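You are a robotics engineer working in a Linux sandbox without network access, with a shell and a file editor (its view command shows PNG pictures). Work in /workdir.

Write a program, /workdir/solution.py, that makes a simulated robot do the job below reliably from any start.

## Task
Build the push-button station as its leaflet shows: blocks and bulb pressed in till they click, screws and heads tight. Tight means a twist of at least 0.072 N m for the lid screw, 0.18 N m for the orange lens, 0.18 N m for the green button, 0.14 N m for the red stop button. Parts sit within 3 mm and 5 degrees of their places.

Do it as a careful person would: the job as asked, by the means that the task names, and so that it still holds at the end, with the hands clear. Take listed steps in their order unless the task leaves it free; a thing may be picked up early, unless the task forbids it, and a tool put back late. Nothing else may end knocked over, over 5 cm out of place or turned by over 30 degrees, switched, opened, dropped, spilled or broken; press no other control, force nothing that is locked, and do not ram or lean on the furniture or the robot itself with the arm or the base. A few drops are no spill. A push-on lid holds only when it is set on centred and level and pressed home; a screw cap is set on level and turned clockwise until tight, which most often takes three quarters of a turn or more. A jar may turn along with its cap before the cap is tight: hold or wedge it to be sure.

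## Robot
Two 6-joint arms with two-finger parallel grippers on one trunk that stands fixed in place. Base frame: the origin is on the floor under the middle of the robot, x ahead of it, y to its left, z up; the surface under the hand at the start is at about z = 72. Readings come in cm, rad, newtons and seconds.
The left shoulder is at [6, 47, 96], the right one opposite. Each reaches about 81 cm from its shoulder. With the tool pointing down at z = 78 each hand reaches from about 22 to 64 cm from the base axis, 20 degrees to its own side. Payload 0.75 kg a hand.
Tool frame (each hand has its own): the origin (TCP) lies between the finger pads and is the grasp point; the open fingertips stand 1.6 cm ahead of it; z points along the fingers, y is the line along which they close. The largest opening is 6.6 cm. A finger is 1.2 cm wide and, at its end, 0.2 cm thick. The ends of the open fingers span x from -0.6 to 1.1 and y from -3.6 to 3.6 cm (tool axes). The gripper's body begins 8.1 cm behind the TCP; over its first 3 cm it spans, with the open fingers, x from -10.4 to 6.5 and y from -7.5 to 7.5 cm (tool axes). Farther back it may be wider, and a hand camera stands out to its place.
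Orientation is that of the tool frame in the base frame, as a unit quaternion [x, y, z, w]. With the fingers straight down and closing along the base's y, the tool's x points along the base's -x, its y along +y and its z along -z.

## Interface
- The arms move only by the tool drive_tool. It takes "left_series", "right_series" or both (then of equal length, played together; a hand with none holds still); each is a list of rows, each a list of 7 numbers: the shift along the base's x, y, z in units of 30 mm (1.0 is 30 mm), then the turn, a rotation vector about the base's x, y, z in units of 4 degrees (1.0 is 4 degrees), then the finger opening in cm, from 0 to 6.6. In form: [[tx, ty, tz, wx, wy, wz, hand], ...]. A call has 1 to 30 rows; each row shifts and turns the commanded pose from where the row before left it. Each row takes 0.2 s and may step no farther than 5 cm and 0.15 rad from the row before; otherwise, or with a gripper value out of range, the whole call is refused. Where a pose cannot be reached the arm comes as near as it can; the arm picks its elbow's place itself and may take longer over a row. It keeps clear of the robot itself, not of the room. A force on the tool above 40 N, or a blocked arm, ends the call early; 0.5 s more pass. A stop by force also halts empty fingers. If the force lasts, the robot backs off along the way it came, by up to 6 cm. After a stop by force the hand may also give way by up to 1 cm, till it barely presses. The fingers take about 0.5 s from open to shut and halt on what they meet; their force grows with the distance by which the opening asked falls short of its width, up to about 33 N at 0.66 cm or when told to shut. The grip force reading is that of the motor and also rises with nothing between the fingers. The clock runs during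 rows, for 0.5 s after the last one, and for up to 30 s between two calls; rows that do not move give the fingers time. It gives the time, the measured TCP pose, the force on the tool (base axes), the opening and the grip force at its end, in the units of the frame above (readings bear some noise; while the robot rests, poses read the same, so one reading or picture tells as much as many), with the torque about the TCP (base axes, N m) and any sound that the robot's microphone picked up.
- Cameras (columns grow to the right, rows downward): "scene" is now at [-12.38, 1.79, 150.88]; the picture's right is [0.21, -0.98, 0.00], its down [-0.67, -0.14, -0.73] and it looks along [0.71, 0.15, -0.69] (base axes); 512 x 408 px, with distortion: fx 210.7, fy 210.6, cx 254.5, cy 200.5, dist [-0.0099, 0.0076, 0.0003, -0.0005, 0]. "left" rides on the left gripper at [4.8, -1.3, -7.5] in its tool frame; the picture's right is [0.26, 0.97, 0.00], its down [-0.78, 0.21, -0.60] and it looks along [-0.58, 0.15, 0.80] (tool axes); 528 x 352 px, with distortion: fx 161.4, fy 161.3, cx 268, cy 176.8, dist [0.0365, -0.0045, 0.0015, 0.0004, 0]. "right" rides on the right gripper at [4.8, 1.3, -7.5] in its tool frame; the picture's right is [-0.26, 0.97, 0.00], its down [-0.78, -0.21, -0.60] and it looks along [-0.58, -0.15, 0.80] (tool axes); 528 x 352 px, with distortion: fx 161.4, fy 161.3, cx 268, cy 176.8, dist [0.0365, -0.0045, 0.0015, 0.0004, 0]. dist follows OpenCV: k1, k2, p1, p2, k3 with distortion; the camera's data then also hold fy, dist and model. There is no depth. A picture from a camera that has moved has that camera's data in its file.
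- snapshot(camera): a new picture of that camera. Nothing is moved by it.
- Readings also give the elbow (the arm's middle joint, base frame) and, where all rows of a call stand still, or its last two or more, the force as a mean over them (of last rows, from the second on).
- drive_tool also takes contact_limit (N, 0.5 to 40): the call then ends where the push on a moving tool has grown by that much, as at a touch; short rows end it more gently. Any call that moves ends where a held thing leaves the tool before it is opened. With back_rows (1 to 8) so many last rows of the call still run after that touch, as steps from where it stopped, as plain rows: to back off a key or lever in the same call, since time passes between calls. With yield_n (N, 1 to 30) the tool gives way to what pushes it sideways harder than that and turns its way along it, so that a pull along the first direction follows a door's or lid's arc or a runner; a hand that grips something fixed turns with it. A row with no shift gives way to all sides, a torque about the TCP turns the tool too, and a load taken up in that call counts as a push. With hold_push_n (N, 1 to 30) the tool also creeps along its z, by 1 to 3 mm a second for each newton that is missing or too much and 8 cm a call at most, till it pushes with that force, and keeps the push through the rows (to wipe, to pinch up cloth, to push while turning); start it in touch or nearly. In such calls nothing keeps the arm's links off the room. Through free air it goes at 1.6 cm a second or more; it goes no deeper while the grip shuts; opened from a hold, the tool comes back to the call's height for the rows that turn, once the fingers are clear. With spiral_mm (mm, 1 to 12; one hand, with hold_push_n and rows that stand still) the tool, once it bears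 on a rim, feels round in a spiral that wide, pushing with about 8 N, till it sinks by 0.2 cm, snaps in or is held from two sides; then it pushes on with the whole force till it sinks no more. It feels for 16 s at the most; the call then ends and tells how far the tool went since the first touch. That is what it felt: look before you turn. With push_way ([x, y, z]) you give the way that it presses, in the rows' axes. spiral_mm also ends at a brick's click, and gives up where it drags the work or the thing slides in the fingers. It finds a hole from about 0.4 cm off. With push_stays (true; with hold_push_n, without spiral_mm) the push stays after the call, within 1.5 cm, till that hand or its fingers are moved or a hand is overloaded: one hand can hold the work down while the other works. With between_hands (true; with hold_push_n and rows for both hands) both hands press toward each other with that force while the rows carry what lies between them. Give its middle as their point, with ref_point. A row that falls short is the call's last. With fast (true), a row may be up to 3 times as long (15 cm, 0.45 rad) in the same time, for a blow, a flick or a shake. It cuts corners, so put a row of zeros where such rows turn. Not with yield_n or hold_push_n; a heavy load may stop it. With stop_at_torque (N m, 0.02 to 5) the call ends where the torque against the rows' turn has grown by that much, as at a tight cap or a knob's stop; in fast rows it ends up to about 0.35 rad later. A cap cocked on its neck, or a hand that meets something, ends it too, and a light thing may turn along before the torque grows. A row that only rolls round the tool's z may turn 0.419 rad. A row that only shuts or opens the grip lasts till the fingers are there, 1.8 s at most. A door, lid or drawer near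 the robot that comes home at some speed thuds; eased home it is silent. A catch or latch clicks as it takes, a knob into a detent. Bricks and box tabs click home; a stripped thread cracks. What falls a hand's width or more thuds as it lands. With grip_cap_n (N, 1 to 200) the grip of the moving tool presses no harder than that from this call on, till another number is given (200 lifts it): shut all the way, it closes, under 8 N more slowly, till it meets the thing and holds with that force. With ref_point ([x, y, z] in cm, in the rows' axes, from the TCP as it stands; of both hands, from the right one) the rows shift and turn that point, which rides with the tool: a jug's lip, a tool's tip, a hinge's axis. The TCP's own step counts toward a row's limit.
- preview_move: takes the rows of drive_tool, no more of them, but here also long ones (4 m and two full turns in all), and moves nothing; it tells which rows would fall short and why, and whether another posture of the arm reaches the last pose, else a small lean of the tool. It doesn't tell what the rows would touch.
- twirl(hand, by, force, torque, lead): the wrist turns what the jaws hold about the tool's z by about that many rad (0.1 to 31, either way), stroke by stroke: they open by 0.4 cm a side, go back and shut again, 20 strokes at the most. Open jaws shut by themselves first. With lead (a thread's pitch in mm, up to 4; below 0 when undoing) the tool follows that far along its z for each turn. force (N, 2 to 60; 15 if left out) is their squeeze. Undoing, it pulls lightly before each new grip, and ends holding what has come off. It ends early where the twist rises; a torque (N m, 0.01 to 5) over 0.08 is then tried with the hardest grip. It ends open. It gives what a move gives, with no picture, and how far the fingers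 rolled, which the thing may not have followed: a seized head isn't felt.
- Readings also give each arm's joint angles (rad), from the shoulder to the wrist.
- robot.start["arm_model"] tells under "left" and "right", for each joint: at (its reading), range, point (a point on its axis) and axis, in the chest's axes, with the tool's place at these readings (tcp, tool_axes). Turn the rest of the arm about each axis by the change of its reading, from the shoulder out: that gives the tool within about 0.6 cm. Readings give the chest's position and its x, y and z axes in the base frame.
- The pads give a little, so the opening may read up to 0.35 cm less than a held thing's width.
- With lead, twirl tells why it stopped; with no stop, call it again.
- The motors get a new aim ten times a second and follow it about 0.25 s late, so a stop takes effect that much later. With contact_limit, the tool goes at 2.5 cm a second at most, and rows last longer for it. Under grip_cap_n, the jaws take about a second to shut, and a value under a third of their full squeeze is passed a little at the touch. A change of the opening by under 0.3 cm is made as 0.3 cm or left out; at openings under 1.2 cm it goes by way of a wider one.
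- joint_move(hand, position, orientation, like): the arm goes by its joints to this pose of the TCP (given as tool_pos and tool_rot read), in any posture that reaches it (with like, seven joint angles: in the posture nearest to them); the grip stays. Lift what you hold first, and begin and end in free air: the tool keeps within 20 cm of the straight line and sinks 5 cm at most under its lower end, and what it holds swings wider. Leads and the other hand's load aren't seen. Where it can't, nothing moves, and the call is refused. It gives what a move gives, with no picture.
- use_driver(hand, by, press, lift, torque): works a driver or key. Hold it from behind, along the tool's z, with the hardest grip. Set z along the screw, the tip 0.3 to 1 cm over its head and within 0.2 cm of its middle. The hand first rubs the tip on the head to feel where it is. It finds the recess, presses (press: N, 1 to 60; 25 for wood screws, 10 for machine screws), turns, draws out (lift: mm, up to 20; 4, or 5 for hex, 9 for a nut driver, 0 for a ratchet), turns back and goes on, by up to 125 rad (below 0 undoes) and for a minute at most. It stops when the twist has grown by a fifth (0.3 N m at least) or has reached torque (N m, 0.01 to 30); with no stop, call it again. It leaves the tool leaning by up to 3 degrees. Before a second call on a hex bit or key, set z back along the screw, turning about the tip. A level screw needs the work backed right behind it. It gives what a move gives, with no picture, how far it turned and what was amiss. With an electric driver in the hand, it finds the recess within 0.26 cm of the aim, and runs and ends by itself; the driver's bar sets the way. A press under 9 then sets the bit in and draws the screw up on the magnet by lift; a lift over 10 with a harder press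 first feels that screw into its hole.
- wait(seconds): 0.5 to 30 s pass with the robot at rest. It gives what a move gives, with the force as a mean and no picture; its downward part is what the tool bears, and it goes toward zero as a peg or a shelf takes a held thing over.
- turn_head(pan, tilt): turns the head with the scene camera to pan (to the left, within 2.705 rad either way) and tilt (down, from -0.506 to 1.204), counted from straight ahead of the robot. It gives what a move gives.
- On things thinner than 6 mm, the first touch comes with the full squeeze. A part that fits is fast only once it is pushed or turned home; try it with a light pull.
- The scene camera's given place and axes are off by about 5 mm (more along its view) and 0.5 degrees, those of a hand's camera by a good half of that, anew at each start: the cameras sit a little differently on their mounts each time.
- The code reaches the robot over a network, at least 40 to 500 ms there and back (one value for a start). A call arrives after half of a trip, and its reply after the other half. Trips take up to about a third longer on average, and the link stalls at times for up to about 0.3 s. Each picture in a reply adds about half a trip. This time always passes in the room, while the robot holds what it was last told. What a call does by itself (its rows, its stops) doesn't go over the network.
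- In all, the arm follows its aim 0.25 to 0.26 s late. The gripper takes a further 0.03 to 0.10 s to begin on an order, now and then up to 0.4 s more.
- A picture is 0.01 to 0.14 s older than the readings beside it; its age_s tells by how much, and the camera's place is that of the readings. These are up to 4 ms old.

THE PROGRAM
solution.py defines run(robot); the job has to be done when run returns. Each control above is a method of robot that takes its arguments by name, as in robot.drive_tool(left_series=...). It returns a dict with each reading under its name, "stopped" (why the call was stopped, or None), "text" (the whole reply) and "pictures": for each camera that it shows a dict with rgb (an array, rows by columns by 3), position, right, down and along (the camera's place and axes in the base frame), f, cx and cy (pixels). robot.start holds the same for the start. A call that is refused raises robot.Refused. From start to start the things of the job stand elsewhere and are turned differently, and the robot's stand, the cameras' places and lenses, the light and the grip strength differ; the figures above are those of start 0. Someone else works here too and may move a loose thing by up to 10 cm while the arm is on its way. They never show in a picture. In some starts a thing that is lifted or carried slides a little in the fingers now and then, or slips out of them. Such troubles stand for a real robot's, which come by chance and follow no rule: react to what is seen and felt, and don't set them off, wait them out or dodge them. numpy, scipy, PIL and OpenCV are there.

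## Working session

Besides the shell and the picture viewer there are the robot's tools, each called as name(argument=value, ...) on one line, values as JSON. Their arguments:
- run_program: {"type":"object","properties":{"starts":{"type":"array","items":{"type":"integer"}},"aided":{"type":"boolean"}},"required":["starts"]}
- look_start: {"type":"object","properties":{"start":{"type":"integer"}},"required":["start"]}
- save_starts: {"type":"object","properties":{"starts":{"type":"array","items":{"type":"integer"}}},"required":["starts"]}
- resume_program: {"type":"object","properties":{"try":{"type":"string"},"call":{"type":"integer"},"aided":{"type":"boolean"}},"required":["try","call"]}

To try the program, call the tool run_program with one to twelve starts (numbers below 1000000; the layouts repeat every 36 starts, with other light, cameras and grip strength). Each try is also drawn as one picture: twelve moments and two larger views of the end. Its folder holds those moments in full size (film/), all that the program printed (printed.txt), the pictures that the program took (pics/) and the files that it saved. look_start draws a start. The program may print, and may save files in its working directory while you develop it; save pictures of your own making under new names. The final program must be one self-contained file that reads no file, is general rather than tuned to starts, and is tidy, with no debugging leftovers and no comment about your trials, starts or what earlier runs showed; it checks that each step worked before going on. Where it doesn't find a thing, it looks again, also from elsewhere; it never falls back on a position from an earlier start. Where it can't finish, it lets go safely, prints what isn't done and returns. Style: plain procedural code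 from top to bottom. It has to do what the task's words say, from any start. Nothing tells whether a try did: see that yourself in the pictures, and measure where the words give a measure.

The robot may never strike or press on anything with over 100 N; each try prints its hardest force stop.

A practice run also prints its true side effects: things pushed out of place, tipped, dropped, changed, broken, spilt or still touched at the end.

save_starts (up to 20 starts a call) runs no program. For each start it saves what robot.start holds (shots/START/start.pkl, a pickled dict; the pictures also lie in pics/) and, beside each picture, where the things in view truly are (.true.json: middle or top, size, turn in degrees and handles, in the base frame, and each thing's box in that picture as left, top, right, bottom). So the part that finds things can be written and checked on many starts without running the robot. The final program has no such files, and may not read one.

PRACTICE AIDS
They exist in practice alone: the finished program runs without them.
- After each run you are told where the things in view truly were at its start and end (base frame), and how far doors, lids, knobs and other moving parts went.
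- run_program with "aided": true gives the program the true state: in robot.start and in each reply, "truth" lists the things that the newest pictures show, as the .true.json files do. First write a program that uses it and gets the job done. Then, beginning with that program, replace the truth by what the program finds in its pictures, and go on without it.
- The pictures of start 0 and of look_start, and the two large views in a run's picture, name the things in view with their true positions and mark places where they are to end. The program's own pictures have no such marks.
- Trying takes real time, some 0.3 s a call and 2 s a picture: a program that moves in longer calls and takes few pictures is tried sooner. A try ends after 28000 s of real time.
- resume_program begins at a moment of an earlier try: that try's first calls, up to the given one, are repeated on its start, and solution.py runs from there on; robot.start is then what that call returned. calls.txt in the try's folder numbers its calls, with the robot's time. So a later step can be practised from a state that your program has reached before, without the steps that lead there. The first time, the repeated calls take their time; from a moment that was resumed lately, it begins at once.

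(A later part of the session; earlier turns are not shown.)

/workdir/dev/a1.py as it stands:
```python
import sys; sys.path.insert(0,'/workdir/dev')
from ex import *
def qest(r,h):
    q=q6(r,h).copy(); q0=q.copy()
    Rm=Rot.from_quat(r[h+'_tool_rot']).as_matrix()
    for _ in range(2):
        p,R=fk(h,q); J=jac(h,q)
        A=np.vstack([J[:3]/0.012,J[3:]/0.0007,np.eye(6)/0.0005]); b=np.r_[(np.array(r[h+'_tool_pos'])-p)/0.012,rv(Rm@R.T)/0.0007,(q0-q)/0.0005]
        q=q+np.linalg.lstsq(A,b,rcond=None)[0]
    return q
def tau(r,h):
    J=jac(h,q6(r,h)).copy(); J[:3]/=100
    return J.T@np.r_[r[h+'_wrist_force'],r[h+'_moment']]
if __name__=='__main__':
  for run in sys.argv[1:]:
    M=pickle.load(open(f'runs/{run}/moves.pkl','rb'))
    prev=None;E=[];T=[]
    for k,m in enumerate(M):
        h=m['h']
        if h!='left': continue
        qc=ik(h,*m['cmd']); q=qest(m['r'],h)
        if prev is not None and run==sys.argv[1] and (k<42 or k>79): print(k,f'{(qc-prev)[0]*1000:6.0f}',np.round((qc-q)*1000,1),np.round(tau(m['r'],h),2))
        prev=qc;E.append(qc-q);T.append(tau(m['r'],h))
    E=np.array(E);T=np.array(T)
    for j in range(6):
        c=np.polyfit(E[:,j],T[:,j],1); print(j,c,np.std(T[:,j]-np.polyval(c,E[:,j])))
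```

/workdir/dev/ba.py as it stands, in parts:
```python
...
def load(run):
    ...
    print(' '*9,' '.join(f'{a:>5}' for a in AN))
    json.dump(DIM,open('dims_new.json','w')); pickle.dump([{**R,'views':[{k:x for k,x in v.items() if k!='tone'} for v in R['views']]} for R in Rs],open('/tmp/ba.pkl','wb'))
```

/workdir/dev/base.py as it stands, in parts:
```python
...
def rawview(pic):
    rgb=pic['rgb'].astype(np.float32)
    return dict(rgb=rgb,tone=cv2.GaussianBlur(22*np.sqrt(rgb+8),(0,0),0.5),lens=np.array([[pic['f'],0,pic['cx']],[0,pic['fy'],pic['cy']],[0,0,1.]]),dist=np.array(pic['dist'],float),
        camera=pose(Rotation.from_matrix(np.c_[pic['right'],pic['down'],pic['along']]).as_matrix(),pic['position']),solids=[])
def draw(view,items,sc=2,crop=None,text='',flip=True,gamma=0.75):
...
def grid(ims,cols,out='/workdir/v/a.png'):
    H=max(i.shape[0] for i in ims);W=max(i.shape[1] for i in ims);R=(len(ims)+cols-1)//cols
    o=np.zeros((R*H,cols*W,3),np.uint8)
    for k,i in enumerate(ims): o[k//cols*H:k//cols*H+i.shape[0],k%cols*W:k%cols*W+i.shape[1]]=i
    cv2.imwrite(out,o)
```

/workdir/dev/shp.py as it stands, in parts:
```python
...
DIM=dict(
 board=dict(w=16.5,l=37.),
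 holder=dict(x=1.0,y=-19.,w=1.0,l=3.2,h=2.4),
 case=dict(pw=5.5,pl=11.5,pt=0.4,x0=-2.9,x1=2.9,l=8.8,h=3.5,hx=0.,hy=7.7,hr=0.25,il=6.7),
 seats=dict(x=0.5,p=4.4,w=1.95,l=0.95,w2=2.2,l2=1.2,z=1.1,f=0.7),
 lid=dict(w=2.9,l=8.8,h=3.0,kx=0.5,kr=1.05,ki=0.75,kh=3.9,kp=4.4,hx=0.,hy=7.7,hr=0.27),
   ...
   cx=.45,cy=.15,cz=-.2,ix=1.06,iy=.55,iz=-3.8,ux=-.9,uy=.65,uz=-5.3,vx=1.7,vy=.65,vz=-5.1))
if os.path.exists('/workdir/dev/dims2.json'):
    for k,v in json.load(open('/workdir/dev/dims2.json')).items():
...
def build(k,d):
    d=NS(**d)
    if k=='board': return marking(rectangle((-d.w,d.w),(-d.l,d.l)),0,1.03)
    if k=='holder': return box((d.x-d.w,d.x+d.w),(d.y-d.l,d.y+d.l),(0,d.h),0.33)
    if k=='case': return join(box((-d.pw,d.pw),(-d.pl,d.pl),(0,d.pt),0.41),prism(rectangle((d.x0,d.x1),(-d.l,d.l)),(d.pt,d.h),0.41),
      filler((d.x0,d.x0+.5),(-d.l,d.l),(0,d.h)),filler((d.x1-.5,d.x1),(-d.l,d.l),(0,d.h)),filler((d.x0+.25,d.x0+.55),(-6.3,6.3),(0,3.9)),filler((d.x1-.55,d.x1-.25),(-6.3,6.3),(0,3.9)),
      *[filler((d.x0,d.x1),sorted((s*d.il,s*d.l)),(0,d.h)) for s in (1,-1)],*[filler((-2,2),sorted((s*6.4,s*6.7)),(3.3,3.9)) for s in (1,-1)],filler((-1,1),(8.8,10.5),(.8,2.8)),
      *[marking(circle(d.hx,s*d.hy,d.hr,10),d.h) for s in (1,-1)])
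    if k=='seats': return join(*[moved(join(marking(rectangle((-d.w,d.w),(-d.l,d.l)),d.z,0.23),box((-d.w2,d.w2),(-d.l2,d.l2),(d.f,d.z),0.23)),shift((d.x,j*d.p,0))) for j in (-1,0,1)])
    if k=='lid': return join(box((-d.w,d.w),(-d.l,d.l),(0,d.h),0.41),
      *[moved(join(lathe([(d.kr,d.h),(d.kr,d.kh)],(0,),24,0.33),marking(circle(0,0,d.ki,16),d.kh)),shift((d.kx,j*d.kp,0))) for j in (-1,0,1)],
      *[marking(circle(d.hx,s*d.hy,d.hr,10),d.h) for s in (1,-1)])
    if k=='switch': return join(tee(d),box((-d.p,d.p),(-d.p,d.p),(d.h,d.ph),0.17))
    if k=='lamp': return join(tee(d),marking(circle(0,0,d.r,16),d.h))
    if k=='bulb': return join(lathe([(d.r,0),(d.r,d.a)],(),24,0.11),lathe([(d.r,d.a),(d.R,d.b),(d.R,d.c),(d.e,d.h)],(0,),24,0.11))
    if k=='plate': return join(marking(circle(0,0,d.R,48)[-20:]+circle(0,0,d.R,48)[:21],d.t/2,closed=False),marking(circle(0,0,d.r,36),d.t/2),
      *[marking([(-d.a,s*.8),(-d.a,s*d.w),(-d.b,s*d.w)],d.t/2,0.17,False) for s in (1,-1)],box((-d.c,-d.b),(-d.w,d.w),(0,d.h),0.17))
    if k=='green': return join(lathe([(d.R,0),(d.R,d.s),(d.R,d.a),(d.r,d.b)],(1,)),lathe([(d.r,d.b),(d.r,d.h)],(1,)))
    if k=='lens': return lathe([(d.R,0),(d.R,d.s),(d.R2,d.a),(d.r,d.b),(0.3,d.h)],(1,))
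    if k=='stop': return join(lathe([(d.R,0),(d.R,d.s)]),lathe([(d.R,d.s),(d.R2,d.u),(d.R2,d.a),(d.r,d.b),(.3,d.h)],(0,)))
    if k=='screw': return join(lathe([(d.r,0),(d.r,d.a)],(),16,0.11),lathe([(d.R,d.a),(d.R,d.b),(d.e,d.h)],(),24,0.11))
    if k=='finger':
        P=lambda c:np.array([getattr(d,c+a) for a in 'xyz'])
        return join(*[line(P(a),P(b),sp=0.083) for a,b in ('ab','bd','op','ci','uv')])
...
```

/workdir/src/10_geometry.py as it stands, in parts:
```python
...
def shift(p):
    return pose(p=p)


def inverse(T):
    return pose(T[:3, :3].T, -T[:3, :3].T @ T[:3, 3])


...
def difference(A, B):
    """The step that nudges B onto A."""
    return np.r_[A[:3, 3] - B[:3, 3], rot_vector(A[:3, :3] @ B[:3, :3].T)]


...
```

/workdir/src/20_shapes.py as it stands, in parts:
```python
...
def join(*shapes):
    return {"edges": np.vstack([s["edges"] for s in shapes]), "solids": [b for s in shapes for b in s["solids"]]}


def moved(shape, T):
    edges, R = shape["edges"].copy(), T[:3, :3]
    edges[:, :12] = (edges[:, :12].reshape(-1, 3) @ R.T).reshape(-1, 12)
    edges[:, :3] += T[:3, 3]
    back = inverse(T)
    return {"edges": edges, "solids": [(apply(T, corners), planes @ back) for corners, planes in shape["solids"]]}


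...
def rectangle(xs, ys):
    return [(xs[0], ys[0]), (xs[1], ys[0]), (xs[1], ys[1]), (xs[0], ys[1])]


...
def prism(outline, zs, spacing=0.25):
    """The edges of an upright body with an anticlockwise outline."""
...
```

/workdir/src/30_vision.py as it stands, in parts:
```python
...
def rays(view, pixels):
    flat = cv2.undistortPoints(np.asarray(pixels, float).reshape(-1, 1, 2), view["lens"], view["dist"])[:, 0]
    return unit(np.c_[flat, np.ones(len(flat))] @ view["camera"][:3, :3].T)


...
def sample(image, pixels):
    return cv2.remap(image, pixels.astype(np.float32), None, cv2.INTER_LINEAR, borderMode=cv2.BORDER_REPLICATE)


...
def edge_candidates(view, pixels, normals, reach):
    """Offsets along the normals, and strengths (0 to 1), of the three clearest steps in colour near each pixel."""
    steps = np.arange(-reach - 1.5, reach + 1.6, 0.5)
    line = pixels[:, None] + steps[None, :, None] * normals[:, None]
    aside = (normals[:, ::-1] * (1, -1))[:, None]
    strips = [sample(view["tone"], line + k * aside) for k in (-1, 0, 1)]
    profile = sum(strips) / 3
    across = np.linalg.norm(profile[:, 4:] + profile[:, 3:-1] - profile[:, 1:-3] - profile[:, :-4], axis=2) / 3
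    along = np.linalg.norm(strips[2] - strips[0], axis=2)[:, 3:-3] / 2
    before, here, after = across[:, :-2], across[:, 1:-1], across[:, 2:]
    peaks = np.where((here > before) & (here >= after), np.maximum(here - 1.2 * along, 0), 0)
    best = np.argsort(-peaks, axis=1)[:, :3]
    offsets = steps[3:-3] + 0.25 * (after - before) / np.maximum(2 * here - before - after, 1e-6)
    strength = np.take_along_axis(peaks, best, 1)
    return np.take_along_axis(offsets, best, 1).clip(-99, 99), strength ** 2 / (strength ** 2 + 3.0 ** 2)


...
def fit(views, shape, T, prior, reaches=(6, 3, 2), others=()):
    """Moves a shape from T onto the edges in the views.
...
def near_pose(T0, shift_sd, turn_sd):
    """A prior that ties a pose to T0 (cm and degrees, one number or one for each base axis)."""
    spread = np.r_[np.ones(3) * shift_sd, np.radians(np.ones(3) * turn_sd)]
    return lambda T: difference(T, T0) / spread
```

View /workdir/v/a.png

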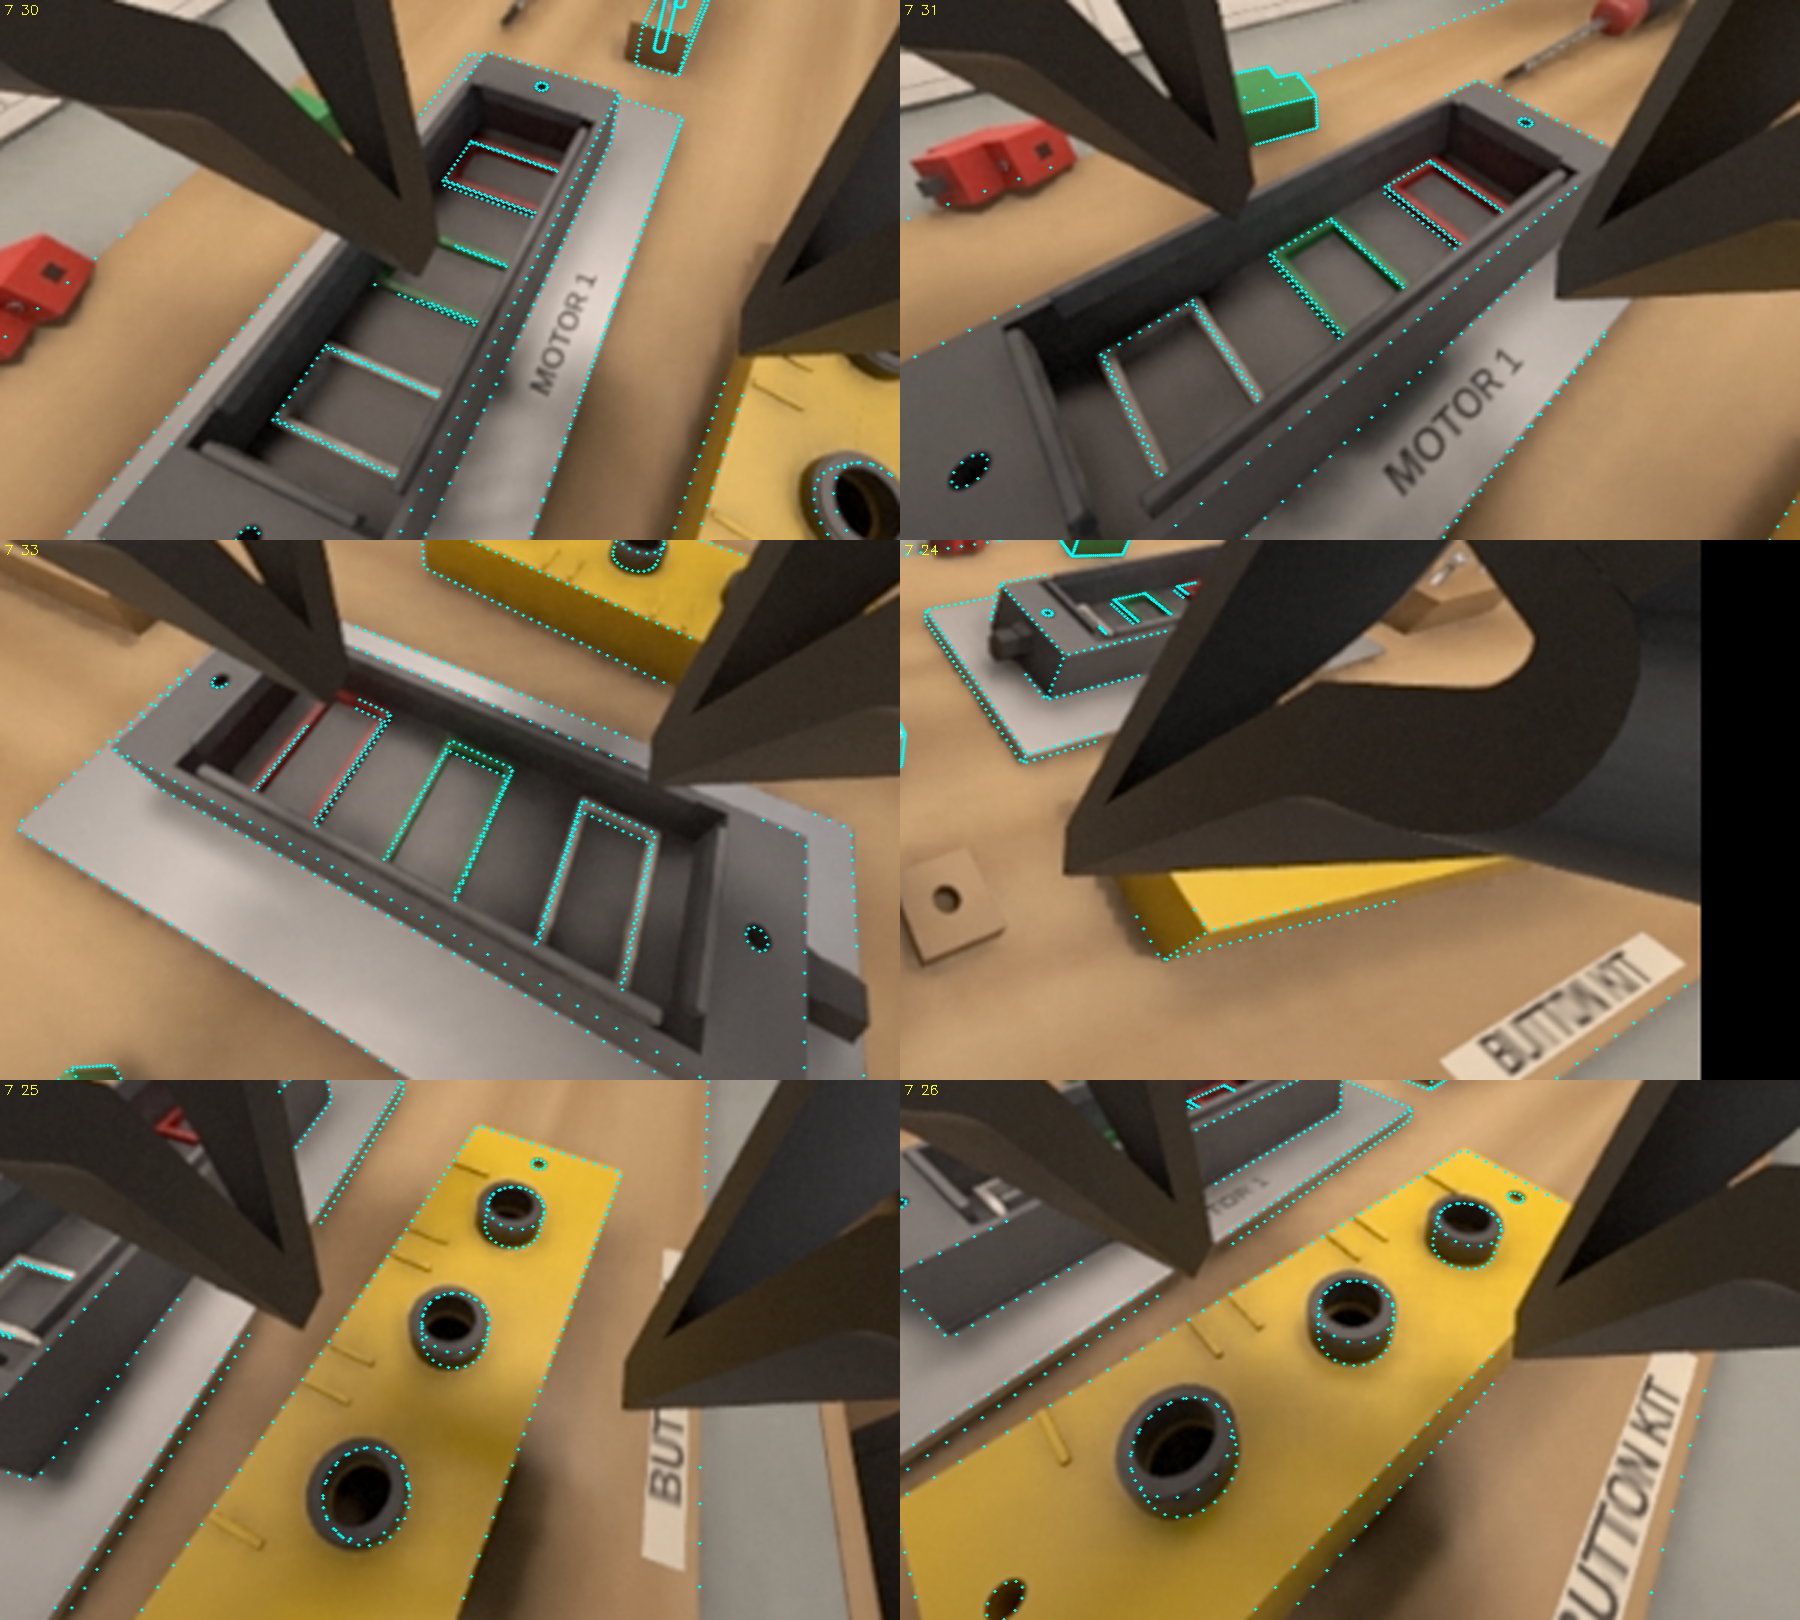

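```bash
cd /workdir/dev && python - <<'E'
import json
d=json.load(open('dims_new.json'))
o={k:d[k] for k in('case','finger','green','lens','stop','lamp')}
o['lid']=dict(kx=0,kr=1.05,ki=.75,kp=4.6,h=2.9,hy=7.8); o['seats']=dict(x=0,p=4.6,w=2.0,l=1.0,w2=2.2,l2=1.2,z=1.25,f=0.95); o['holder']=dict(x=1,y=-19,w=1.2,l=3.6); o['plate']=dict(R=1.5,t=.15,c=2.95)
json.dump(o,open('dims2.json','w'))
s=open('../src/30_vision.py').read()
s=s.replace('''    strips = [sample(view["tone"], line + k * aside) for k in (-1, 0, 1)]''','''    strips = [sample(view["tone"], line + k * aside) for k in (-1, 0, 1)]''')
s=s.replace('''    peaks = np.where((here > before) & (here >= after), np.maximum(here - 1.2 * along, 0), 0)''','''    contrast = np.maximum(here - 1.2 * along, 0) * 11 / (profile[:, 3:-3].mean(2) + 8) ** 0.5
    peaks = np.where((here > before) & (here >= after), contrast, 0)''')
open('../src/30_vision.py','w').write(s)
s=open('base.py').read()
s=s.replace("22*np.sqrt(rgb+8)","255*(rgb/255)**float(os.environ.get('GAM',1))")
open('base.py','w').write(s)
E
(GAM=2.2 LN=0.1 GR=0.3 python ba.py 005_start7 007_start13 007_start20 007_start10 007_start3 | head -14 > /tmp/o2.txt) ; LN=0.1 GR=0.3 python ba.py 005_start7 007_start13 007_start20 007_start10 007_start3; cat /tmp/o2.txt
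```

```text
board found 0.61 rms 0.33 w=16.417 l=36.894
holder found 0.52 rms 0.36 x=1.009 y=-19.009 w=1.490 l=3.999 h=2.369
case found 0.59 rms 0.37 pw=5.452 pl=11.440 pt=0.650 x0=-2.877 x1=2.912 l=8.778 h=3.446 hx=0.023 hy=7.795 hr=0.253 il=6.700?
seats found 0.44 rms 0.48 x=0.049 p=4.653 w=2.290 l=1.088 w2=2.287 l2=1.089 z=1.374 f=0.952
lid found 0.63 rms 0.35 w=2.902 l=8.799 h=2.884 kx=0.003 kr=1.062 ki=0.738 kh=3.873 kp=4.600 hx=0.001 hy=7.797 hr=0.275
switch found 0.47 rms 0.37 w=1.869 t=0.846 b=2.150 k=0.887 h=3.248 p=0.261 ph=3.748
lamp found 0.51 rms 0.40 w=1.897 t=0.875 b=2.165 k=0.902 h=3.284 r=0.467
bulb found 0.32 rms 0.45 r=0.329 a=1.076? b=1.069 R=0.528 c=2.255? e=0.356 h=2.576
plate found 0.45 rms 0.43 R=1.588 r=1.093 t=0.258 a=1.189 b=1.817 c=2.871 w=1.544 h=0.798
green found 0.53 rms 0.41 R=1.478 s=1.109 a=1.443 r=1.096 b=1.444 h=1.839
lens found 0.61 rms 0.37 R=1.451 s=1.106 R2=1.425 a=2.009 r=0.960? b=2.521? h=2.700?
stop found 0.60 rms 0.34 R=1.453 s=1.421 R2=1.867 u=1.688 a=2.436 r=1.317? b=2.776? h=2.806?
screw found 0.39 rms 0.46 r=0.295 a=3.954 R=0.385 b=3.946 e=0.401 h=3.877
finger found 0.47 rms 0.32 ax=0.775? ay=0.005 az=1.611 bx=-0.352 by=0.000 bz=1.587 dx=-1.348? dy=0.632 dz=-5.008? ox=0.821? oy=0.225? oz=1.585? px=1.827? py=2.363? pz=-3.375? cx=0.208? cy=0.208 cz=-0.240? ix=0.929? iy=0.563 iz=-3.843? ux=-0.914? uy=0.528 uz=-5.120 vx=1.673? vy=0.257 vz=-5.146
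start7 l -0.41 -0.25  0.16  0.09 -0.48  1.05  0.39  0.32 -3.19 -1.55  1.09 -0.20  0.26 -0.18 -0.36  0.07  0.11 -0.06  0.03 -0.00  0.02 -0.10  0.61 -0.37 -0.27
start7 r  0.80  0.53 -0.16 -0.67 -0.02  0.54 -1.07  1.32 -1.92  0.33 -1.28 -0.17  0.30  0.29 -0.16 -0.22  0.44  0.00 -0.12 -0.15  0.01  0.07 -0.17  0.12  0.22
start13 l  0.62  0.20  0.24 -0.54 -0.61  0.21  2.05 -0.92 -0.55  2.62  3.42  0.09  0.19 -0.64 -0.02 -0.03 -0.16 -0.02  0.10 -0.17 -0.05  0.06 -0.18 -0.21  0.25
start13 r  0.99 -0.21  0.02  0.07  0.07 -0.72 -0.01  0.46  2.93  2.14 -2.79 -0.46  0.16  0.74 -0.09  0.05  0.27 -0.06 -0.16 -0.07 -0.01 -0.10  0.28  0.02 -5.42
start20 l  0.20  0.07 -0.10  0.27  0.68 -0.28 -1.58  0.31  0.94  0.78 -3.65  0.15  0.12  0.10 -0.04 -0.34 -0.21 -0.01  0.11  0.01  0.06 -0.03  0.04  0.04 -2.36
start20 r  0.38 -0.08  0.04  0.46 -0.62  0.10  1.07  0.06  0.12  0.98 -0.44  0.05  0.17 -0.17 -0.10  0.09  0.30  0.06 -0.04  0.01 -0.02 -0.03  0.47  0.07 -1.60
start10 l  0.22  0.29  0.19 -0.43 -0.59 -0.37  2.05 -0.35  1.36  0.88 -0.48 -0.22  0.02 -0.15 -0.03 -0.20  0.10  0.14 -0.05  0.08 -0.07 -0.09 -0.03  0.34 -0.44
start10 r -0.40 -0.25  0.15 -0.10 -0.51 -0.98  0.48  0.31  3.25 -1.37 -1.34  0.18 -0.11 -0.15  0.01 -0.01 -0.15 -0.03 -0.03  0.07 -0.01 -0.10  0.08  0.15  0.73
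start3 l  0.43  0.12  0.08 -0.29 -0.17 -0.01  0.33  0.29  0.18  0.74 -3.11 -0.03 -0.03  0.25 -0.01  0.01 -0.12  0.06  0.01  0.04 -0.01  0.01  0.12 -0.17  0.43
start3 r -0.61  0.00 -0.02 -0.12  0.07  0.69 -0.08 -0.21 -1.67 -1.63 -1.36  0.08  0.42 -0.46  0.09 -0.10  0.17  0.05  0.07 -0.03  0.00  0.01 -0.11 -0.06 -2.74
             bx    by    bz   brx   bry    o1    o2    o3    o4    o5    o6    mx    my    mz   mrx   mry   mrz    l1    l2    l3    g2    g3    g4    g5    g6
board found 0.62 rms 0.34 w=16.401 l=36.886
holder found 0.52 rms 0.37 x=1.010 y=-19.009 w=1.488 l=3.999 h=2.380
case found 0.59 rms 0.37 pw=5.439 pl=11.435 pt=0.641 x0=-2.893 x1=2.918 l=8.790 h=3.458 hx=0.009 hy=7.801 hr=0.282 il=6.700?
seats found 0.42 rms 0.49 x=0.024 p=4.696 w=2.240 l=1.102 w2=2.236 l2=1.099 z=1.429 f=0.921
lid found 0.62 rms 0.34 w=2.893 l=8.798 h=2.884 kx=0.005 kr=1.089 ki=0.756 kh=3.857 kp=4.603 hx=0.002 hy=7.802 hr=0.296
switch found 0.44 rms 0.37 w=1.882 t=0.881 b=2.150 k=0.888 h=3.257 p=0.275 ph=3.782
lamp found 0.52 rms 0.39 w=1.882 t=0.873 b=2.139 k=0.886 h=3.266 r=0.485
bulb found 0.27 rms 0.47 r=0.414 a=1.066 b=1.153 R=0.544 c=2.238 e=0.269 h=2.603
plate found 0.43 rms 0.42 R=1.604 r=1.075 t=0.261 a=1.182 b=1.981 c=2.892 w=1.550 h=0.841
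green found 0.52 rms 0.41 R=1.497 s=1.116 a=1.452 r=1.094 b=1.436 h=1.859
lens found 0.53 rms 0.39 R=1.468 s=1.189 R2=1.410 a=2.044 r=0.901? b=2.580? h=2.700?
stop found 0.52 rms 0.35 R=1.485 s=1.526 R2=1.880 u=1.726 a=2.452 r=1.323? b=2.815? h=2.806?
screw found 0.38 rms 0.47 r=0.365 a=3.912 R=0.389 b=3.880? e=0.378 h=3.851
finger found 0.67 rms 0.20 ax=0.815? ay=0.003 az=1.603 bx=-0.178 by=-0.005 bz=1.598 dx=-2.400? dy=0.615 dz=-4.642? ox=0.820? oy=0.215? oz=1.591? px=1.817? py=2.338? pz=-3.344? cx=0.206? cy=0.213 cz=-0.234? ix=0.888? iy=0.578 iz=-3.823? ux=-0.915? uy=0.413 uz=-5.142 vx=1.673? vy=0.234 vz=-5.279
```

```bash
cd /workdir/dev && python - <<'E'
import json
d=json.load(open('dims_new.json'))
d['finger'].update(dict(ax=.815,bx=-.18,dx=-1.4,dy=.6,dz=-5,uy=.6,vy=.6)); d['seats']=dict(x=0,p=4.6,w=1.95,l=.95,w2=2.25,l2=1.25,z=1.35,f=0.95); del d['screw']; del d['bulb']
json.dump(d,open('dims2.json','w'))
s=open('../src/30_vision.py').read()
s=s.replace("* 11 / (profile[:, 3:-3].mean(2) + 8) ** 0.5","* 20 / (profile[:, 3:-3].mean(2) + 2) ** 0.75")
open('../src/30_vision.py','w').write(s)
s=open('base.py').read()
s=s.replace("float(os.environ.get('GAM',1))","2.2")
open('base.py','w').write(s)
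s=open('shp.py').read()
s=s.replace("(-d.l,d.l)),d.z,0.23)","(-d.l,d.l)),d.f,0.23)").replace("box((-d.w2,d.w2),(-d.l2,d.l2),(d.f,d.z),0.23)","prism(rectangle((-d.w2,d.w2),(-d.l2,d.l2)),(d.f,d.z),0.23)")
open('shp.py','w').write(s)
E
LN=0.1 GR=0.3 python ba.py 005_start7 007_start13 007_start20 007_start10 007_start3
cat > rs.py <<'E'
from ba import *
for k,v in json.load(open('dims_new.json')).items(): DIM[k].update(v)
Rs=pickle.load(open('/tmp/ba.pkl','rb')); ims=[]
for R in Rs:
    S=join(*[moved(build(k,DIM[k]),O['T']) for O in R['obj'].values() for k in O['ks'] if k in('board','case','lid','holder')])
    for h in SIDE:
        E=[]
        for v in R['views']:
            if v['hand']!=h: continue
            if v['tag']=='finger':
                if v['gap']>6.5 and R['run'].endswith('13') and v['i'] in (0,33): ims.append(draw({**v,'solids':[]},[(build('finger',DIM['finger']),v['tool']@np.diag([1,s,1,1])@shift((0,v['gap']/2,0))) for s in (1,-1)],2.5,((264,230),(264,120))))
                continue
            v['tone']=cv2.GaussianBlur(255*(v['rgb'].astype(np.float32)/255)**2.2,(0,0),.5); C=v['tool']
            T,f,n=fit([v],moved(S,inverse(C)),C,near_pose(C,.3,1),(3,2,2))
            if n>1000: E.append(difference(T,C))
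        E=np.array(E); print(R['run'],h,len(E),np.sqrt((E[:,:3]**2).mean(0)),np.degrees(np.sqrt((E[:,3:]**2).mean(0))))
grid(ims,1)
E
python rs.py
```

```text
board found 0.60 rms 0.33 w=16.401 l=36.886
holder found 0.52 rms 0.36 x=1.013 y=-19.015 w=1.491 l=4.003 h=2.380
case found 0.59 rms 0.36 pw=5.439 pl=11.437 pt=0.647 x0=-2.893 x1=2.914 l=8.791 h=3.463 hx=0.009 hy=7.802 hr=0.283 il=6.700?
seats found 0.47 rms 0.46 x=0.017 p=4.599 w=2.248 l=1.070 w2=2.183 l2=1.185 z=1.578 f=1.415
lid found 0.62 rms 0.34 w=2.893 l=8.798 h=2.885 kx=0.005 kr=1.089 ki=0.756 kh=3.857 kp=4.604 hx=0.003 hy=7.802 hr=0.296
switch found 0.43 rms 0.38 w=1.883 t=0.881 b=2.145 k=0.891 h=3.253 p=0.283 ph=3.773
lamp found 0.51 rms 0.39 w=1.882 t=0.872 b=2.139 k=0.887 h=3.267 r=0.483
bulb found 0.27 rms 0.47 r=0.411 a=1.062 b=1.161 R=0.544 c=2.241 e=0.282 h=2.582
plate found 0.43 rms 0.42 R=1.603 r=1.076 t=0.275 a=1.183 b=1.980 c=2.891 w=1.550 h=0.844
green found 0.52 rms 0.41 R=1.498 s=1.103 a=1.449 r=1.094 b=1.426 h=1.853
lens found 0.53 rms 0.39 R=1.470 s=1.186 R2=1.410 a=2.040 r=0.882? b=2.588? h=2.700?
stop found 0.52 rms 0.35 R=1.486 s=1.530 R2=1.880 u=1.731 a=2.452 r=1.340? b=2.801? h=2.806?
screw found 0.36 rms 0.47 r=0.365 a=3.923 R=0.390 b=3.896? e=0.368 h=3.847
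finger found 0.46 rms 0.29 ax=0.811? ay=-0.013 az=1.604 bx=-0.633 by=0.012 bz=1.598 dx=-1.270 dy=0.582 dz=-5.019? ox=0.829? oy=0.218? oz=1.583? px=1.830? py=2.357? pz=-3.386? cx=0.215? cy=0.208 cz=-0.232? ix=0.898? iy=0.574 iz=-3.832? ux=-0.902? uy=0.526 uz=-4.963 vx=1.653? vy=0.386 vz=-5.242
start7 l -0.41 -0.27  0.11  0.08 -0.53  1.02  0.28  0.39 -3.15 -1.56  1.08 -0.20  0.27 -0.22 -0.33  0.09  0.13 -0.09  0.02  0.03  0.03 -0.10  0.61 -0.26  0.41
start7 r  0.85  0.46  0.05 -0.45 -0.13  0.67 -0.86  1.29 -1.93  0.30 -0.97 -0.17  0.25  0.22 -0.07 -0.10  0.26 -0.17 -0.13 -0.06  0.04 -0.01 -0.73  0.28  0.03
start13 l  0.61  0.23  0.28 -0.58 -0.62  0.23  2.08 -0.95 -0.56  2.61  3.47  0.09  0.19 -0.66 -0.02 -0.02 -0.13 -0.00  0.11 -0.11 -0.05  0.08 -0.09 -0.18  1.16
start13 r  1.00 -0.19  0.04  0.03  0.13 -0.74 -0.10  0.51  2.93  2.13 -2.77 -0.46  0.16  0.74 -0.10  0.07  0.23 -0.08 -0.16 -0.07 -0.01 -0.11  0.30  0.05 -5.38
start20 l  0.22  0.06 -0.03  0.26  0.64 -0.29 -1.42  0.29  0.97  0.76 -3.67  0.14  0.12  0.09 -0.05 -0.32 -0.22 -0.02  0.07  0.08  0.05 -0.04  0.15  0.17 -3.32
start20 r  0.34 -0.09  0.06  0.45 -0.61  0.08  1.04  0.01  0.11  0.95 -0.41  0.05  0.16 -0.18 -0.11  0.10  0.25  0.07 -0.01  0.02 -0.02 -0.01  0.45  0.06 -1.80
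start10 l  0.18  0.39  0.20 -0.56 -0.67 -0.36  2.23 -0.48  1.37  0.88 -0.44 -0.23  0.03 -0.17 -0.03 -0.18  0.14  0.18 -0.03  0.10 -0.06 -0.08 -0.00  0.31 -1.50
start10 r -0.47 -0.31  0.21 -0.02 -0.55 -1.00  0.63  0.24  3.24 -1.36 -1.25  0.18 -0.12 -0.20 -0.01 -0.01 -0.25  0.01  0.04  0.14 -0.01 -0.09  0.13  0.16  0.20
start3 l  0.42  0.13  0.08 -0.27 -0.17 -0.02  0.18  0.31  0.20  0.74 -3.07 -0.03 -0.02  0.24 -0.00  0.00 -0.06  0.05  0.05  0.05 -0.00  0.02  0.05 -0.16  0.65
start3 r -0.62  0.00 -0.04 -0.12  0.08  0.68 -0.16 -0.16 -1.66 -1.62 -1.36  0.08  0.41 -0.48  0.08 -0.09  0.16  0.03  0.08 -0.01  0.01  0.01 -0.09 -0.04 -2.44
             bx    by    bz   brx   bry    o1    o2    o3    o4    o5    o6    mx    my    mz   mrx   mry   mrz    l1    l2    l3    g2    g3    g4    g5    g6
005_start7 left 11 [0.017 0.035 0.029] [0.06  0.073 0.095]
005_start7 right 6 [0.028 0.069 0.031] [0.092 0.157 0.136]
007_start13 left 26 [0.035 0.048 0.044] [0.087 0.118 0.05 ]
007_start13 right 26 [0.046 0.044 0.058] [0.102 0.107 0.054]
007_start20 left 26 [0.069 0.037 0.043] [0.095 0.154 0.071]
007_start20 right 26 [0.032 0.032 0.038] [0.089 0.078 0.059]
007_start10 left 26 [0.052 0.044 0.051] [0.094 0.135 0.061]
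007_start10 right 26 [0.055 0.051 0.05 ] [0.112 0.156 0.065]
007_start3 left 26 [0.054 0.031 0.04 ] [0.079 0.136 0.052]
007_start3 right 26 [0.051 0.043 0.044] [0.075 0.129 0.057]
```

View /workdir/v/a.png

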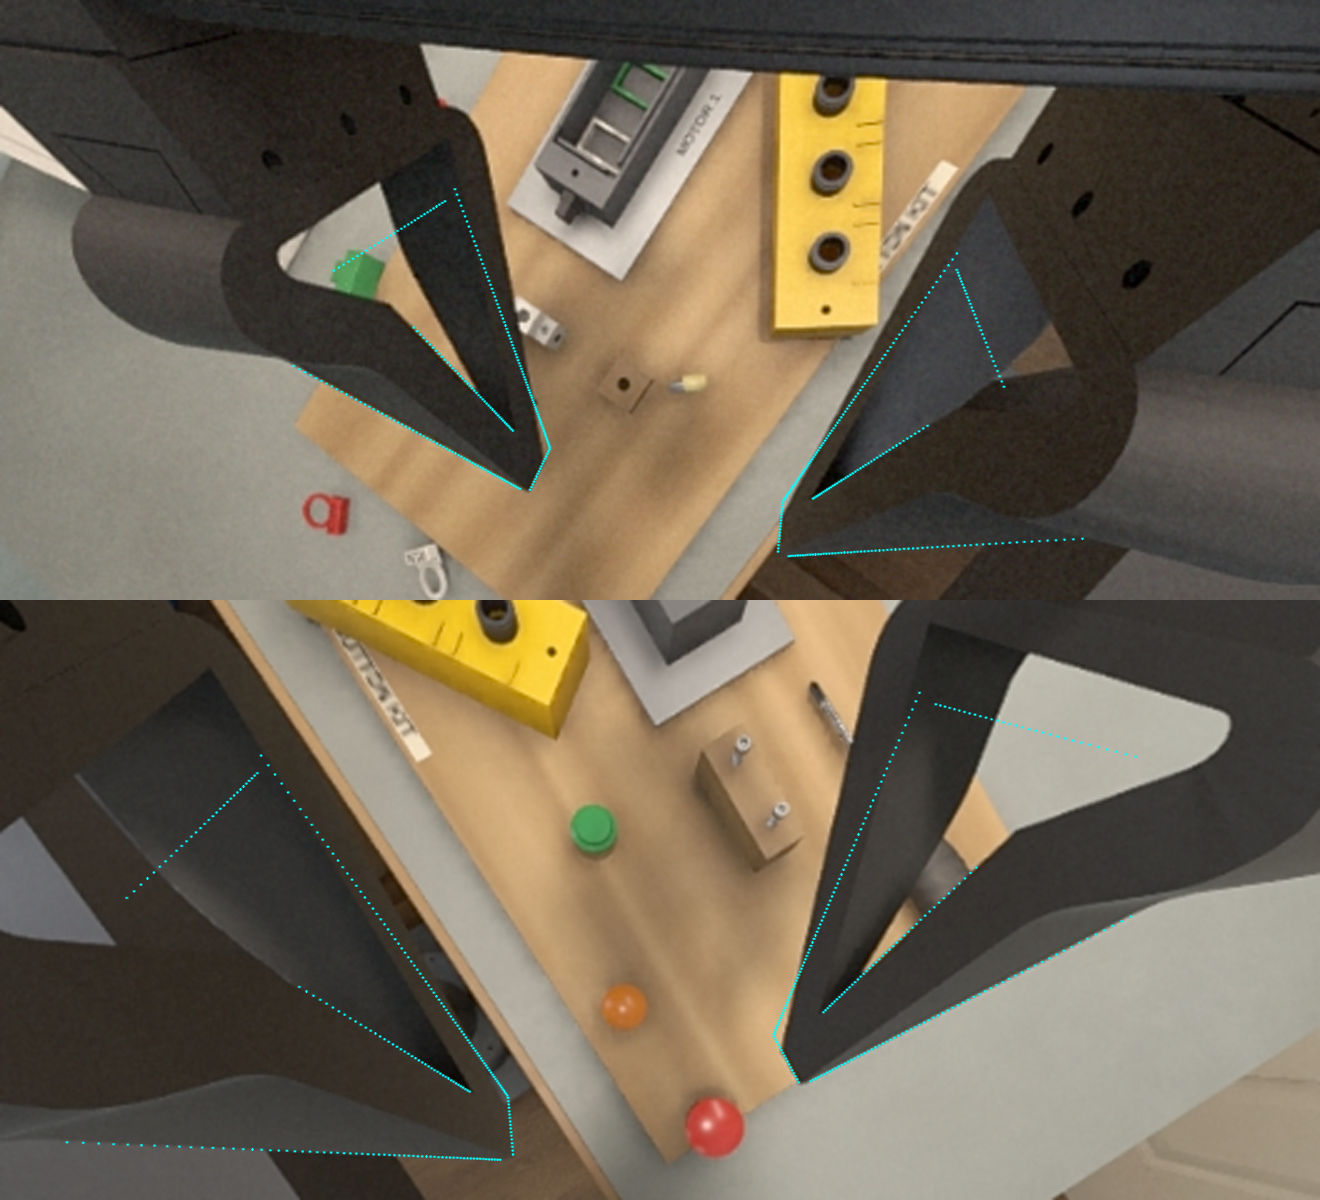

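```bash
cd /workdir/dev && cat > rs2.py <<'E'
from ba import *
for k,v in json.load(open('dims_new.json')).items(): DIM[k].update(v)
Rs=pickle.load(open('/tmp/ba.pkl','rb'))
v=[v for v in Rs[2]['views'] if v['i']==0][0]; w={**v,'camera':inverse(v['tool'])@v['camera']}
def bp(u,y0,sl,s=1):
    p=[527-((u[0]+.5)/3-.5),351-((u[1]+.5)/3-.5)]; d=rays(w,p)[0]*[1,s,1]; e=w['camera'][:3,3]*[1,s,1]
    t=(3.3+y0+sl*(1.6-e[2])-e[1])/(d[1]+sl*d[2]); return (e+t*d-[0,3.3,0]).round(2)
for u in [(624,577),(642,543),(562,125),(550,85),(530,62),(500,53),(487,0),(385,390),(275,372),(200,320),(170,240),(195,165),(606,499),(428,312),(272,252),(260,222),(268,206),(413,141),(511,97)]: print('pad',u,bp(u,0,.098))
for u in [(942,655),(942,612),(1225,135),(1265,105),(1185,550),(1330,565),(1470,470),(1500,330),(985,582),(1237,160)]: print('pad-',u,bp(u,0,.098,-1))
for u in [(275,376),(130,350),(40,312),(0,266),(462,275),(551,440)]: print('out',u,bp(u,.22,.43),bp(u,2.7,0))
for R in Rs[1:]:
    S=join(*[moved(build(k,DIM[k]),O['T']) for O in R['obj'].values() for k in O['ks'] if k in('board','case','lid','holder')]); out={}
    for v in R['views']:
        if v['tag']!='cal': continue
        v['tone']=cv2.GaussianBlur(255*(v['rgb'].astype(np.float32)/255)**2.2,(0,0),.5); C=v['camera']
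        T,f,n=fit([v],moved(S,inverse(C)),C,near_pose(C,.3,1),(3,2,2))
        if n>1000: out[v['i']]=(C@inverse(T)@C,f,n)
    pickle.dump(out,open(f'/workdir/runs/{R["run"]}/cams.pkl','wb'))
E
python rs2.py; B=of,ms,mr,bs,br; python e1.py $B $B,ln $B,gr $B,bl $B,mv $B,sc $B,si $B,gr,bl,mv,ln | grep med | sed 's/[][]//g' | awk -F'med' '{split($2,a," "); for(i=1;i<=6;i++) s[$1,i]+=a[i]/8; k[$1]=1} END{for(n in k){printf "%s:",n; for(i=1;i<=6;i++) printf " %.3f",s[n,i]; print ""}}';  python e1.py $B,gr,bl,mv,ln | grep bs0 | tr ' ' '\n' | grep -E "gr|bl|mv" | awk -F= '{s[$1]=s[$1]" "$2} END{for(n in s) print n,s[n]}' | sort
```

```text
pad (624, 577) [0.8 0.  1.6]
pad (642, 543) [-0.1   0.    1.59]
pad (562, 125) [-2.53  0.66 -5.1 ]
pad (550, 85) [-2.58  0.7  -5.5 ]
pad (530, 62) [-2.34  0.72 -5.76]
pad (500, 53) [-1.84  0.74 -5.92]
pad (487, 0) [-1.97  0.78 -6.32]
pad (385, 390) [ 2.04  0.55 -4.02]
pad (275, 372) [ 2.68  0.61 -4.66]
pad (200, 320) [ 2.78  0.66 -5.18]
pad (170, 240) [ 2.5   0.71 -5.63]
pad (195, 165) [ 1.98  0.74 -5.92]
pad (606, 499) [ 0.18  0.18 -0.21]
pad (428, 312) [ 1.06  0.58 -4.34]
pad (272, 252) [ 1.98  0.68 -5.33]
pad (260, 222) [ 1.88  0.7  -5.52]
pad (268, 206) [ 1.74  0.7  -5.58]
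pad (413, 141) [ 0.03  0.7  -5.58]
pad (511, 97) [-1.72  0.7  -5.56]
pad- (942, 655) [0.85 0.01 1.5 ]
pad- (942, 612) [-0.16 -0.01  1.66]
pad- (1225, 135) [-2.14  0.71 -5.61]
pad- (1265, 105) [-1.77  0.74 -5.92]
pad- (1185, 550) [ 2.05  0.55 -4.  ]
pad- (1330, 565) [ 2.73  0.63 -4.86]
pad- (1470, 470) [ 2.61  0.7  -5.55]
pad- (1500, 330) [ 2.    0.74 -5.92]
pad- (985, 582) [ 0.25  0.19 -0.32]
pad- (1237, 160) [-1.55  0.7  -5.57]
out (275, 376) [ 1.84  2.48 -3.65] [ 1.74  2.7  -3.54]
out (130, 350) [ 2.5   2.78 -4.35] [ 2.53  2.7  -4.38]
out (40, 312) [ 2.66  2.97 -4.79] [ 2.75  2.7  -4.88]
out (0, 266) [ 2.53  3.1  -5.11] [ 2.66  2.7  -5.23]
out (462, 275) [-1.25  2.37 -3.41] [-1.55  2.7  -3.22]
out (551, 440) [-0.34  1.32 -0.96] [-1.62  2.7   0.54]
   'of', 'ms', 'mr', 'bs', 'br', 'gr', 'bl', 'mv', 'ln' : 0.031 0.023 0.029 0.052 0.064 0.041
   'of', 'ms', 'mr', 'bs', 'br', 'ln' : 0.030 0.024 0.031 0.059 0.081 0.039
   'of', 'ms', 'mr', 'bs', 'br', 'bl' : 0.031 0.025 0.033 0.054 0.077 0.039
   'of', 'ms', 'mr', 'bs', 'br', 'sc' : 0.031 0.023 0.028 0.053 0.069 0.041
   'of', 'ms', 'mr', 'bs', 'br', 'mv' : 0.031 0.022 0.030 0.060 0.072 0.039
   'of', 'ms', 'mr', 'bs', 'br' : 0.031 0.025 0.033 0.059 0.081 0.039
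   'of', 'ms', 'mr', 'bs', 'br', 'si' : 0.032 0.024 0.027 0.053 0.069 0.044
   'of', 'ms', 'mr', 'bs', 'br', 'gr' : 0.031 0.024 0.030 0.054 0.069 0.040
bl2  0.09 -0.03 -0.05 0.03 0.08 0.07 0.01 -0.06
bl3  -0.08 0.03 -0.00 -0.03 -0.04 -0.00 0.02 0.01
bl4  0.01 0.04 0.03 -0.01 0.01 0.04 0.03 -0.00
bl5  -0.04 -0.02 0.01 0.03 0.00 0.03 -0.00 0.00
bl6  -0.01 -0.04 0.02 -0.01 0.01 -0.00 0.00 0.02
gr2  -0.02 -0.01 0.01 0.00 -0.02 -0.01 -0.01 0.03
gr3  0.09 -0.06 -0.07 0.02 0.07 -0.04 0.03 -0.07
gr4  -0.09 -0.48 -0.61 -0.12 -0.15 -0.50 -0.52 -0.30
gr5  -0.17 -0.08 -0.19 -0.47 -0.32 -0.31 -0.25 -0.10
gr6  -0.28 2.11 -0.42 -0.75 -0.13 2.11 -0.64 0.26
mv1  -0.01 0.01 -0.00 0.00 0.01 0.01 0.00 -0.00
mv2  0.01 -0.01 0.00 0.01 -0.02 -0.00 0.00 -0.01
mv3  -0.00 -0.01 0.01 -0.00 -0.00 -0.01 -0.01 -0.01
mv4  0.00 -0.00 -0.00 -0.01 0.01 -0.01 0.01 0.00
mv5  0.03 -0.02 0.00 0.01 0.00 -0.02 -0.01 -0.01
mv6  -0.01 -0.00 0.02 -0.00 -0.00 -0.00 0.00 -0.01
```

```bash
cd /workdir && cat dev/a2.py; python dev/a2.py 006_start7 2>&1 | cut -c1-260 | head -30
```

```text
from a1 import *
for run in ['007_start20','007_start13','007_start10']:
    M=pickle.load(open(f'/workdir/runs/{run}/moves.pkl','rb'))
    for m in M[-12:-5]:
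        h='left'
        if m['r']['stopped']: break
        qc=ik(h,*m['cmd']); q=qest(m['r'],h)
        print(np.round((qc-q)*1000,1),np.round(tau(m['r'],h),2))
    print(q)
    for h in SIDE:
        E=np.array([ik(h,*m['cmd'])-qest(m['r'],h) for m in M[:-12] if m['h']==h])
        print(h,np.round(E.mean(0)*1000,1),np.round(E.std(0)*1000,1))
        E=np.array([m['cmd'][0]-m['r'][h+'_tool_pos'] for m in M[:-12] if m['h']==h]);print(E.mean(0),E.std(0))
[  0.7   0.4  16.1   1.9 -34.4  12.2] [ 0.04 -0.89 -0.43 -0.05  0.01 -0.09]
[  1.    3.   13.    0.4 -33.6   4.3] [-0.05 -0.45 -0.27 -0.02 -0.03  0.01]
[  1.1   5.3   5.9   1.1 -26.9   3.6] [ 0.   -0.8  -0.08 -0.02  0.23 -0.02]
[  1.3  25.5   3.    1.5 -42.5   2.7] [-0.13 -7.07 -0.84 -0.01  1.69  0.01]
[  1.4  45.    0.8   2.2 -54.7   1.3] [ -0.6  -11.33  -0.8   -0.18   3.08  -0.03]
[ 0.695  0.871  1.267  0.033  0.752 -0.114]
left [  2.4 -14.   10.    1.1 -22.6   1.7] [ 5.  13.6 12.5  5.8  7.2  8.9]
[ 0.064 -0.26   0.409] [0.204 0.205 0.537]
right [  0.6 -10.5  17.8  -0.6 -34.7   8.4] [ 4.5 14.5 12.8  8.9  6.5 13. ]
[ 0.14   0.191 -0.011] [0.196 0.228 0.548]
[ -0.1   0.2   8.2  -2.  -22.7  10.2] [ 0.27 -0.26  0.2   0.05  0.25 -0.03]
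[ -0.6  -3.8  14.9   2.5 -27.6   0.8] [-0.04 -0.42 -0.14 -0.01  0.06  0.01]
[ -0.1   6.7  13.1   2.4 -35.2   0.9] [-0.14 -2.83 -0.49  0.01  0.64  0.05]
[ -0.4  25.5  10.6   3.4 -45.9  -1.1] [-0.03 -8.21 -1.81  0.07  1.43  0.04]
[ -0.1  43.7   9.5   2.5 -50.1  -2.2] [ -0.26 -11.3   -2.04   0.01   2.28   0.04]
[  0.2  63.1   5.2   1.4 -50.5  -0.4] [ -0.11 -14.46  -3.24   0.09   2.38   0.04]
[ 0.563  0.909  1.185  0.084  0.777 -0.278]
left [  0.1 -14.9  16.5  -1.  -27.8   2.1] [ 4.1 13.8 13.5  6.1  7.5  8.7]
[ 0.132 -0.105  0.273] [0.183 0.213 0.526]
right [  1.6 -12.6   9.8  -0.1 -27.4   8.2] [ 3.9 15.  13.2  7.9  6.4 11. ]
[0.163 0.299 0.411] [0.191 0.224 0.754]
[ -3.   -1.5  -2.    1.2 -35.2   9. ] [-0.18  0.62  1.12 -0.12  0.75 -0.06]
[ -3.5   3.    7.4   1.4 -31.3   7.8] [-0.14 -0.13 -0.23 -0.06 -0.12 -0.02]
[ -3.7   9.1   4.5   1.6 -33.9   7.6] [-0.06 -2.98 -0.82 -0.1   0.47 -0.06]
[ -3.8  28.2   0.9   1.6 -40.4   7.7] [-0.03 -7.24 -1.89 -0.06  1.2  -0.05]
[ -3.7  47.6  -3.2   1.8 -49.    7.6] [ -0.56 -11.42  -2.27  -0.2    2.44  -0.06]
[ -3.8  62.6  -0.4   1.4 -53.3   7.1] [  0.12 -14.63  -3.11  -0.02   2.94  -0.02]
[ 0.77   0.989  1.022  0.006  0.86  -0.03 ]
left [ -0.4 -15.3  19.7  -0.5 -29.5   4.3] [ 4.7 14.7 13.7  6.6  7.1 11.3]
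[ 0.086 -0.105  0.231] [0.185 0.272 0.507]
```

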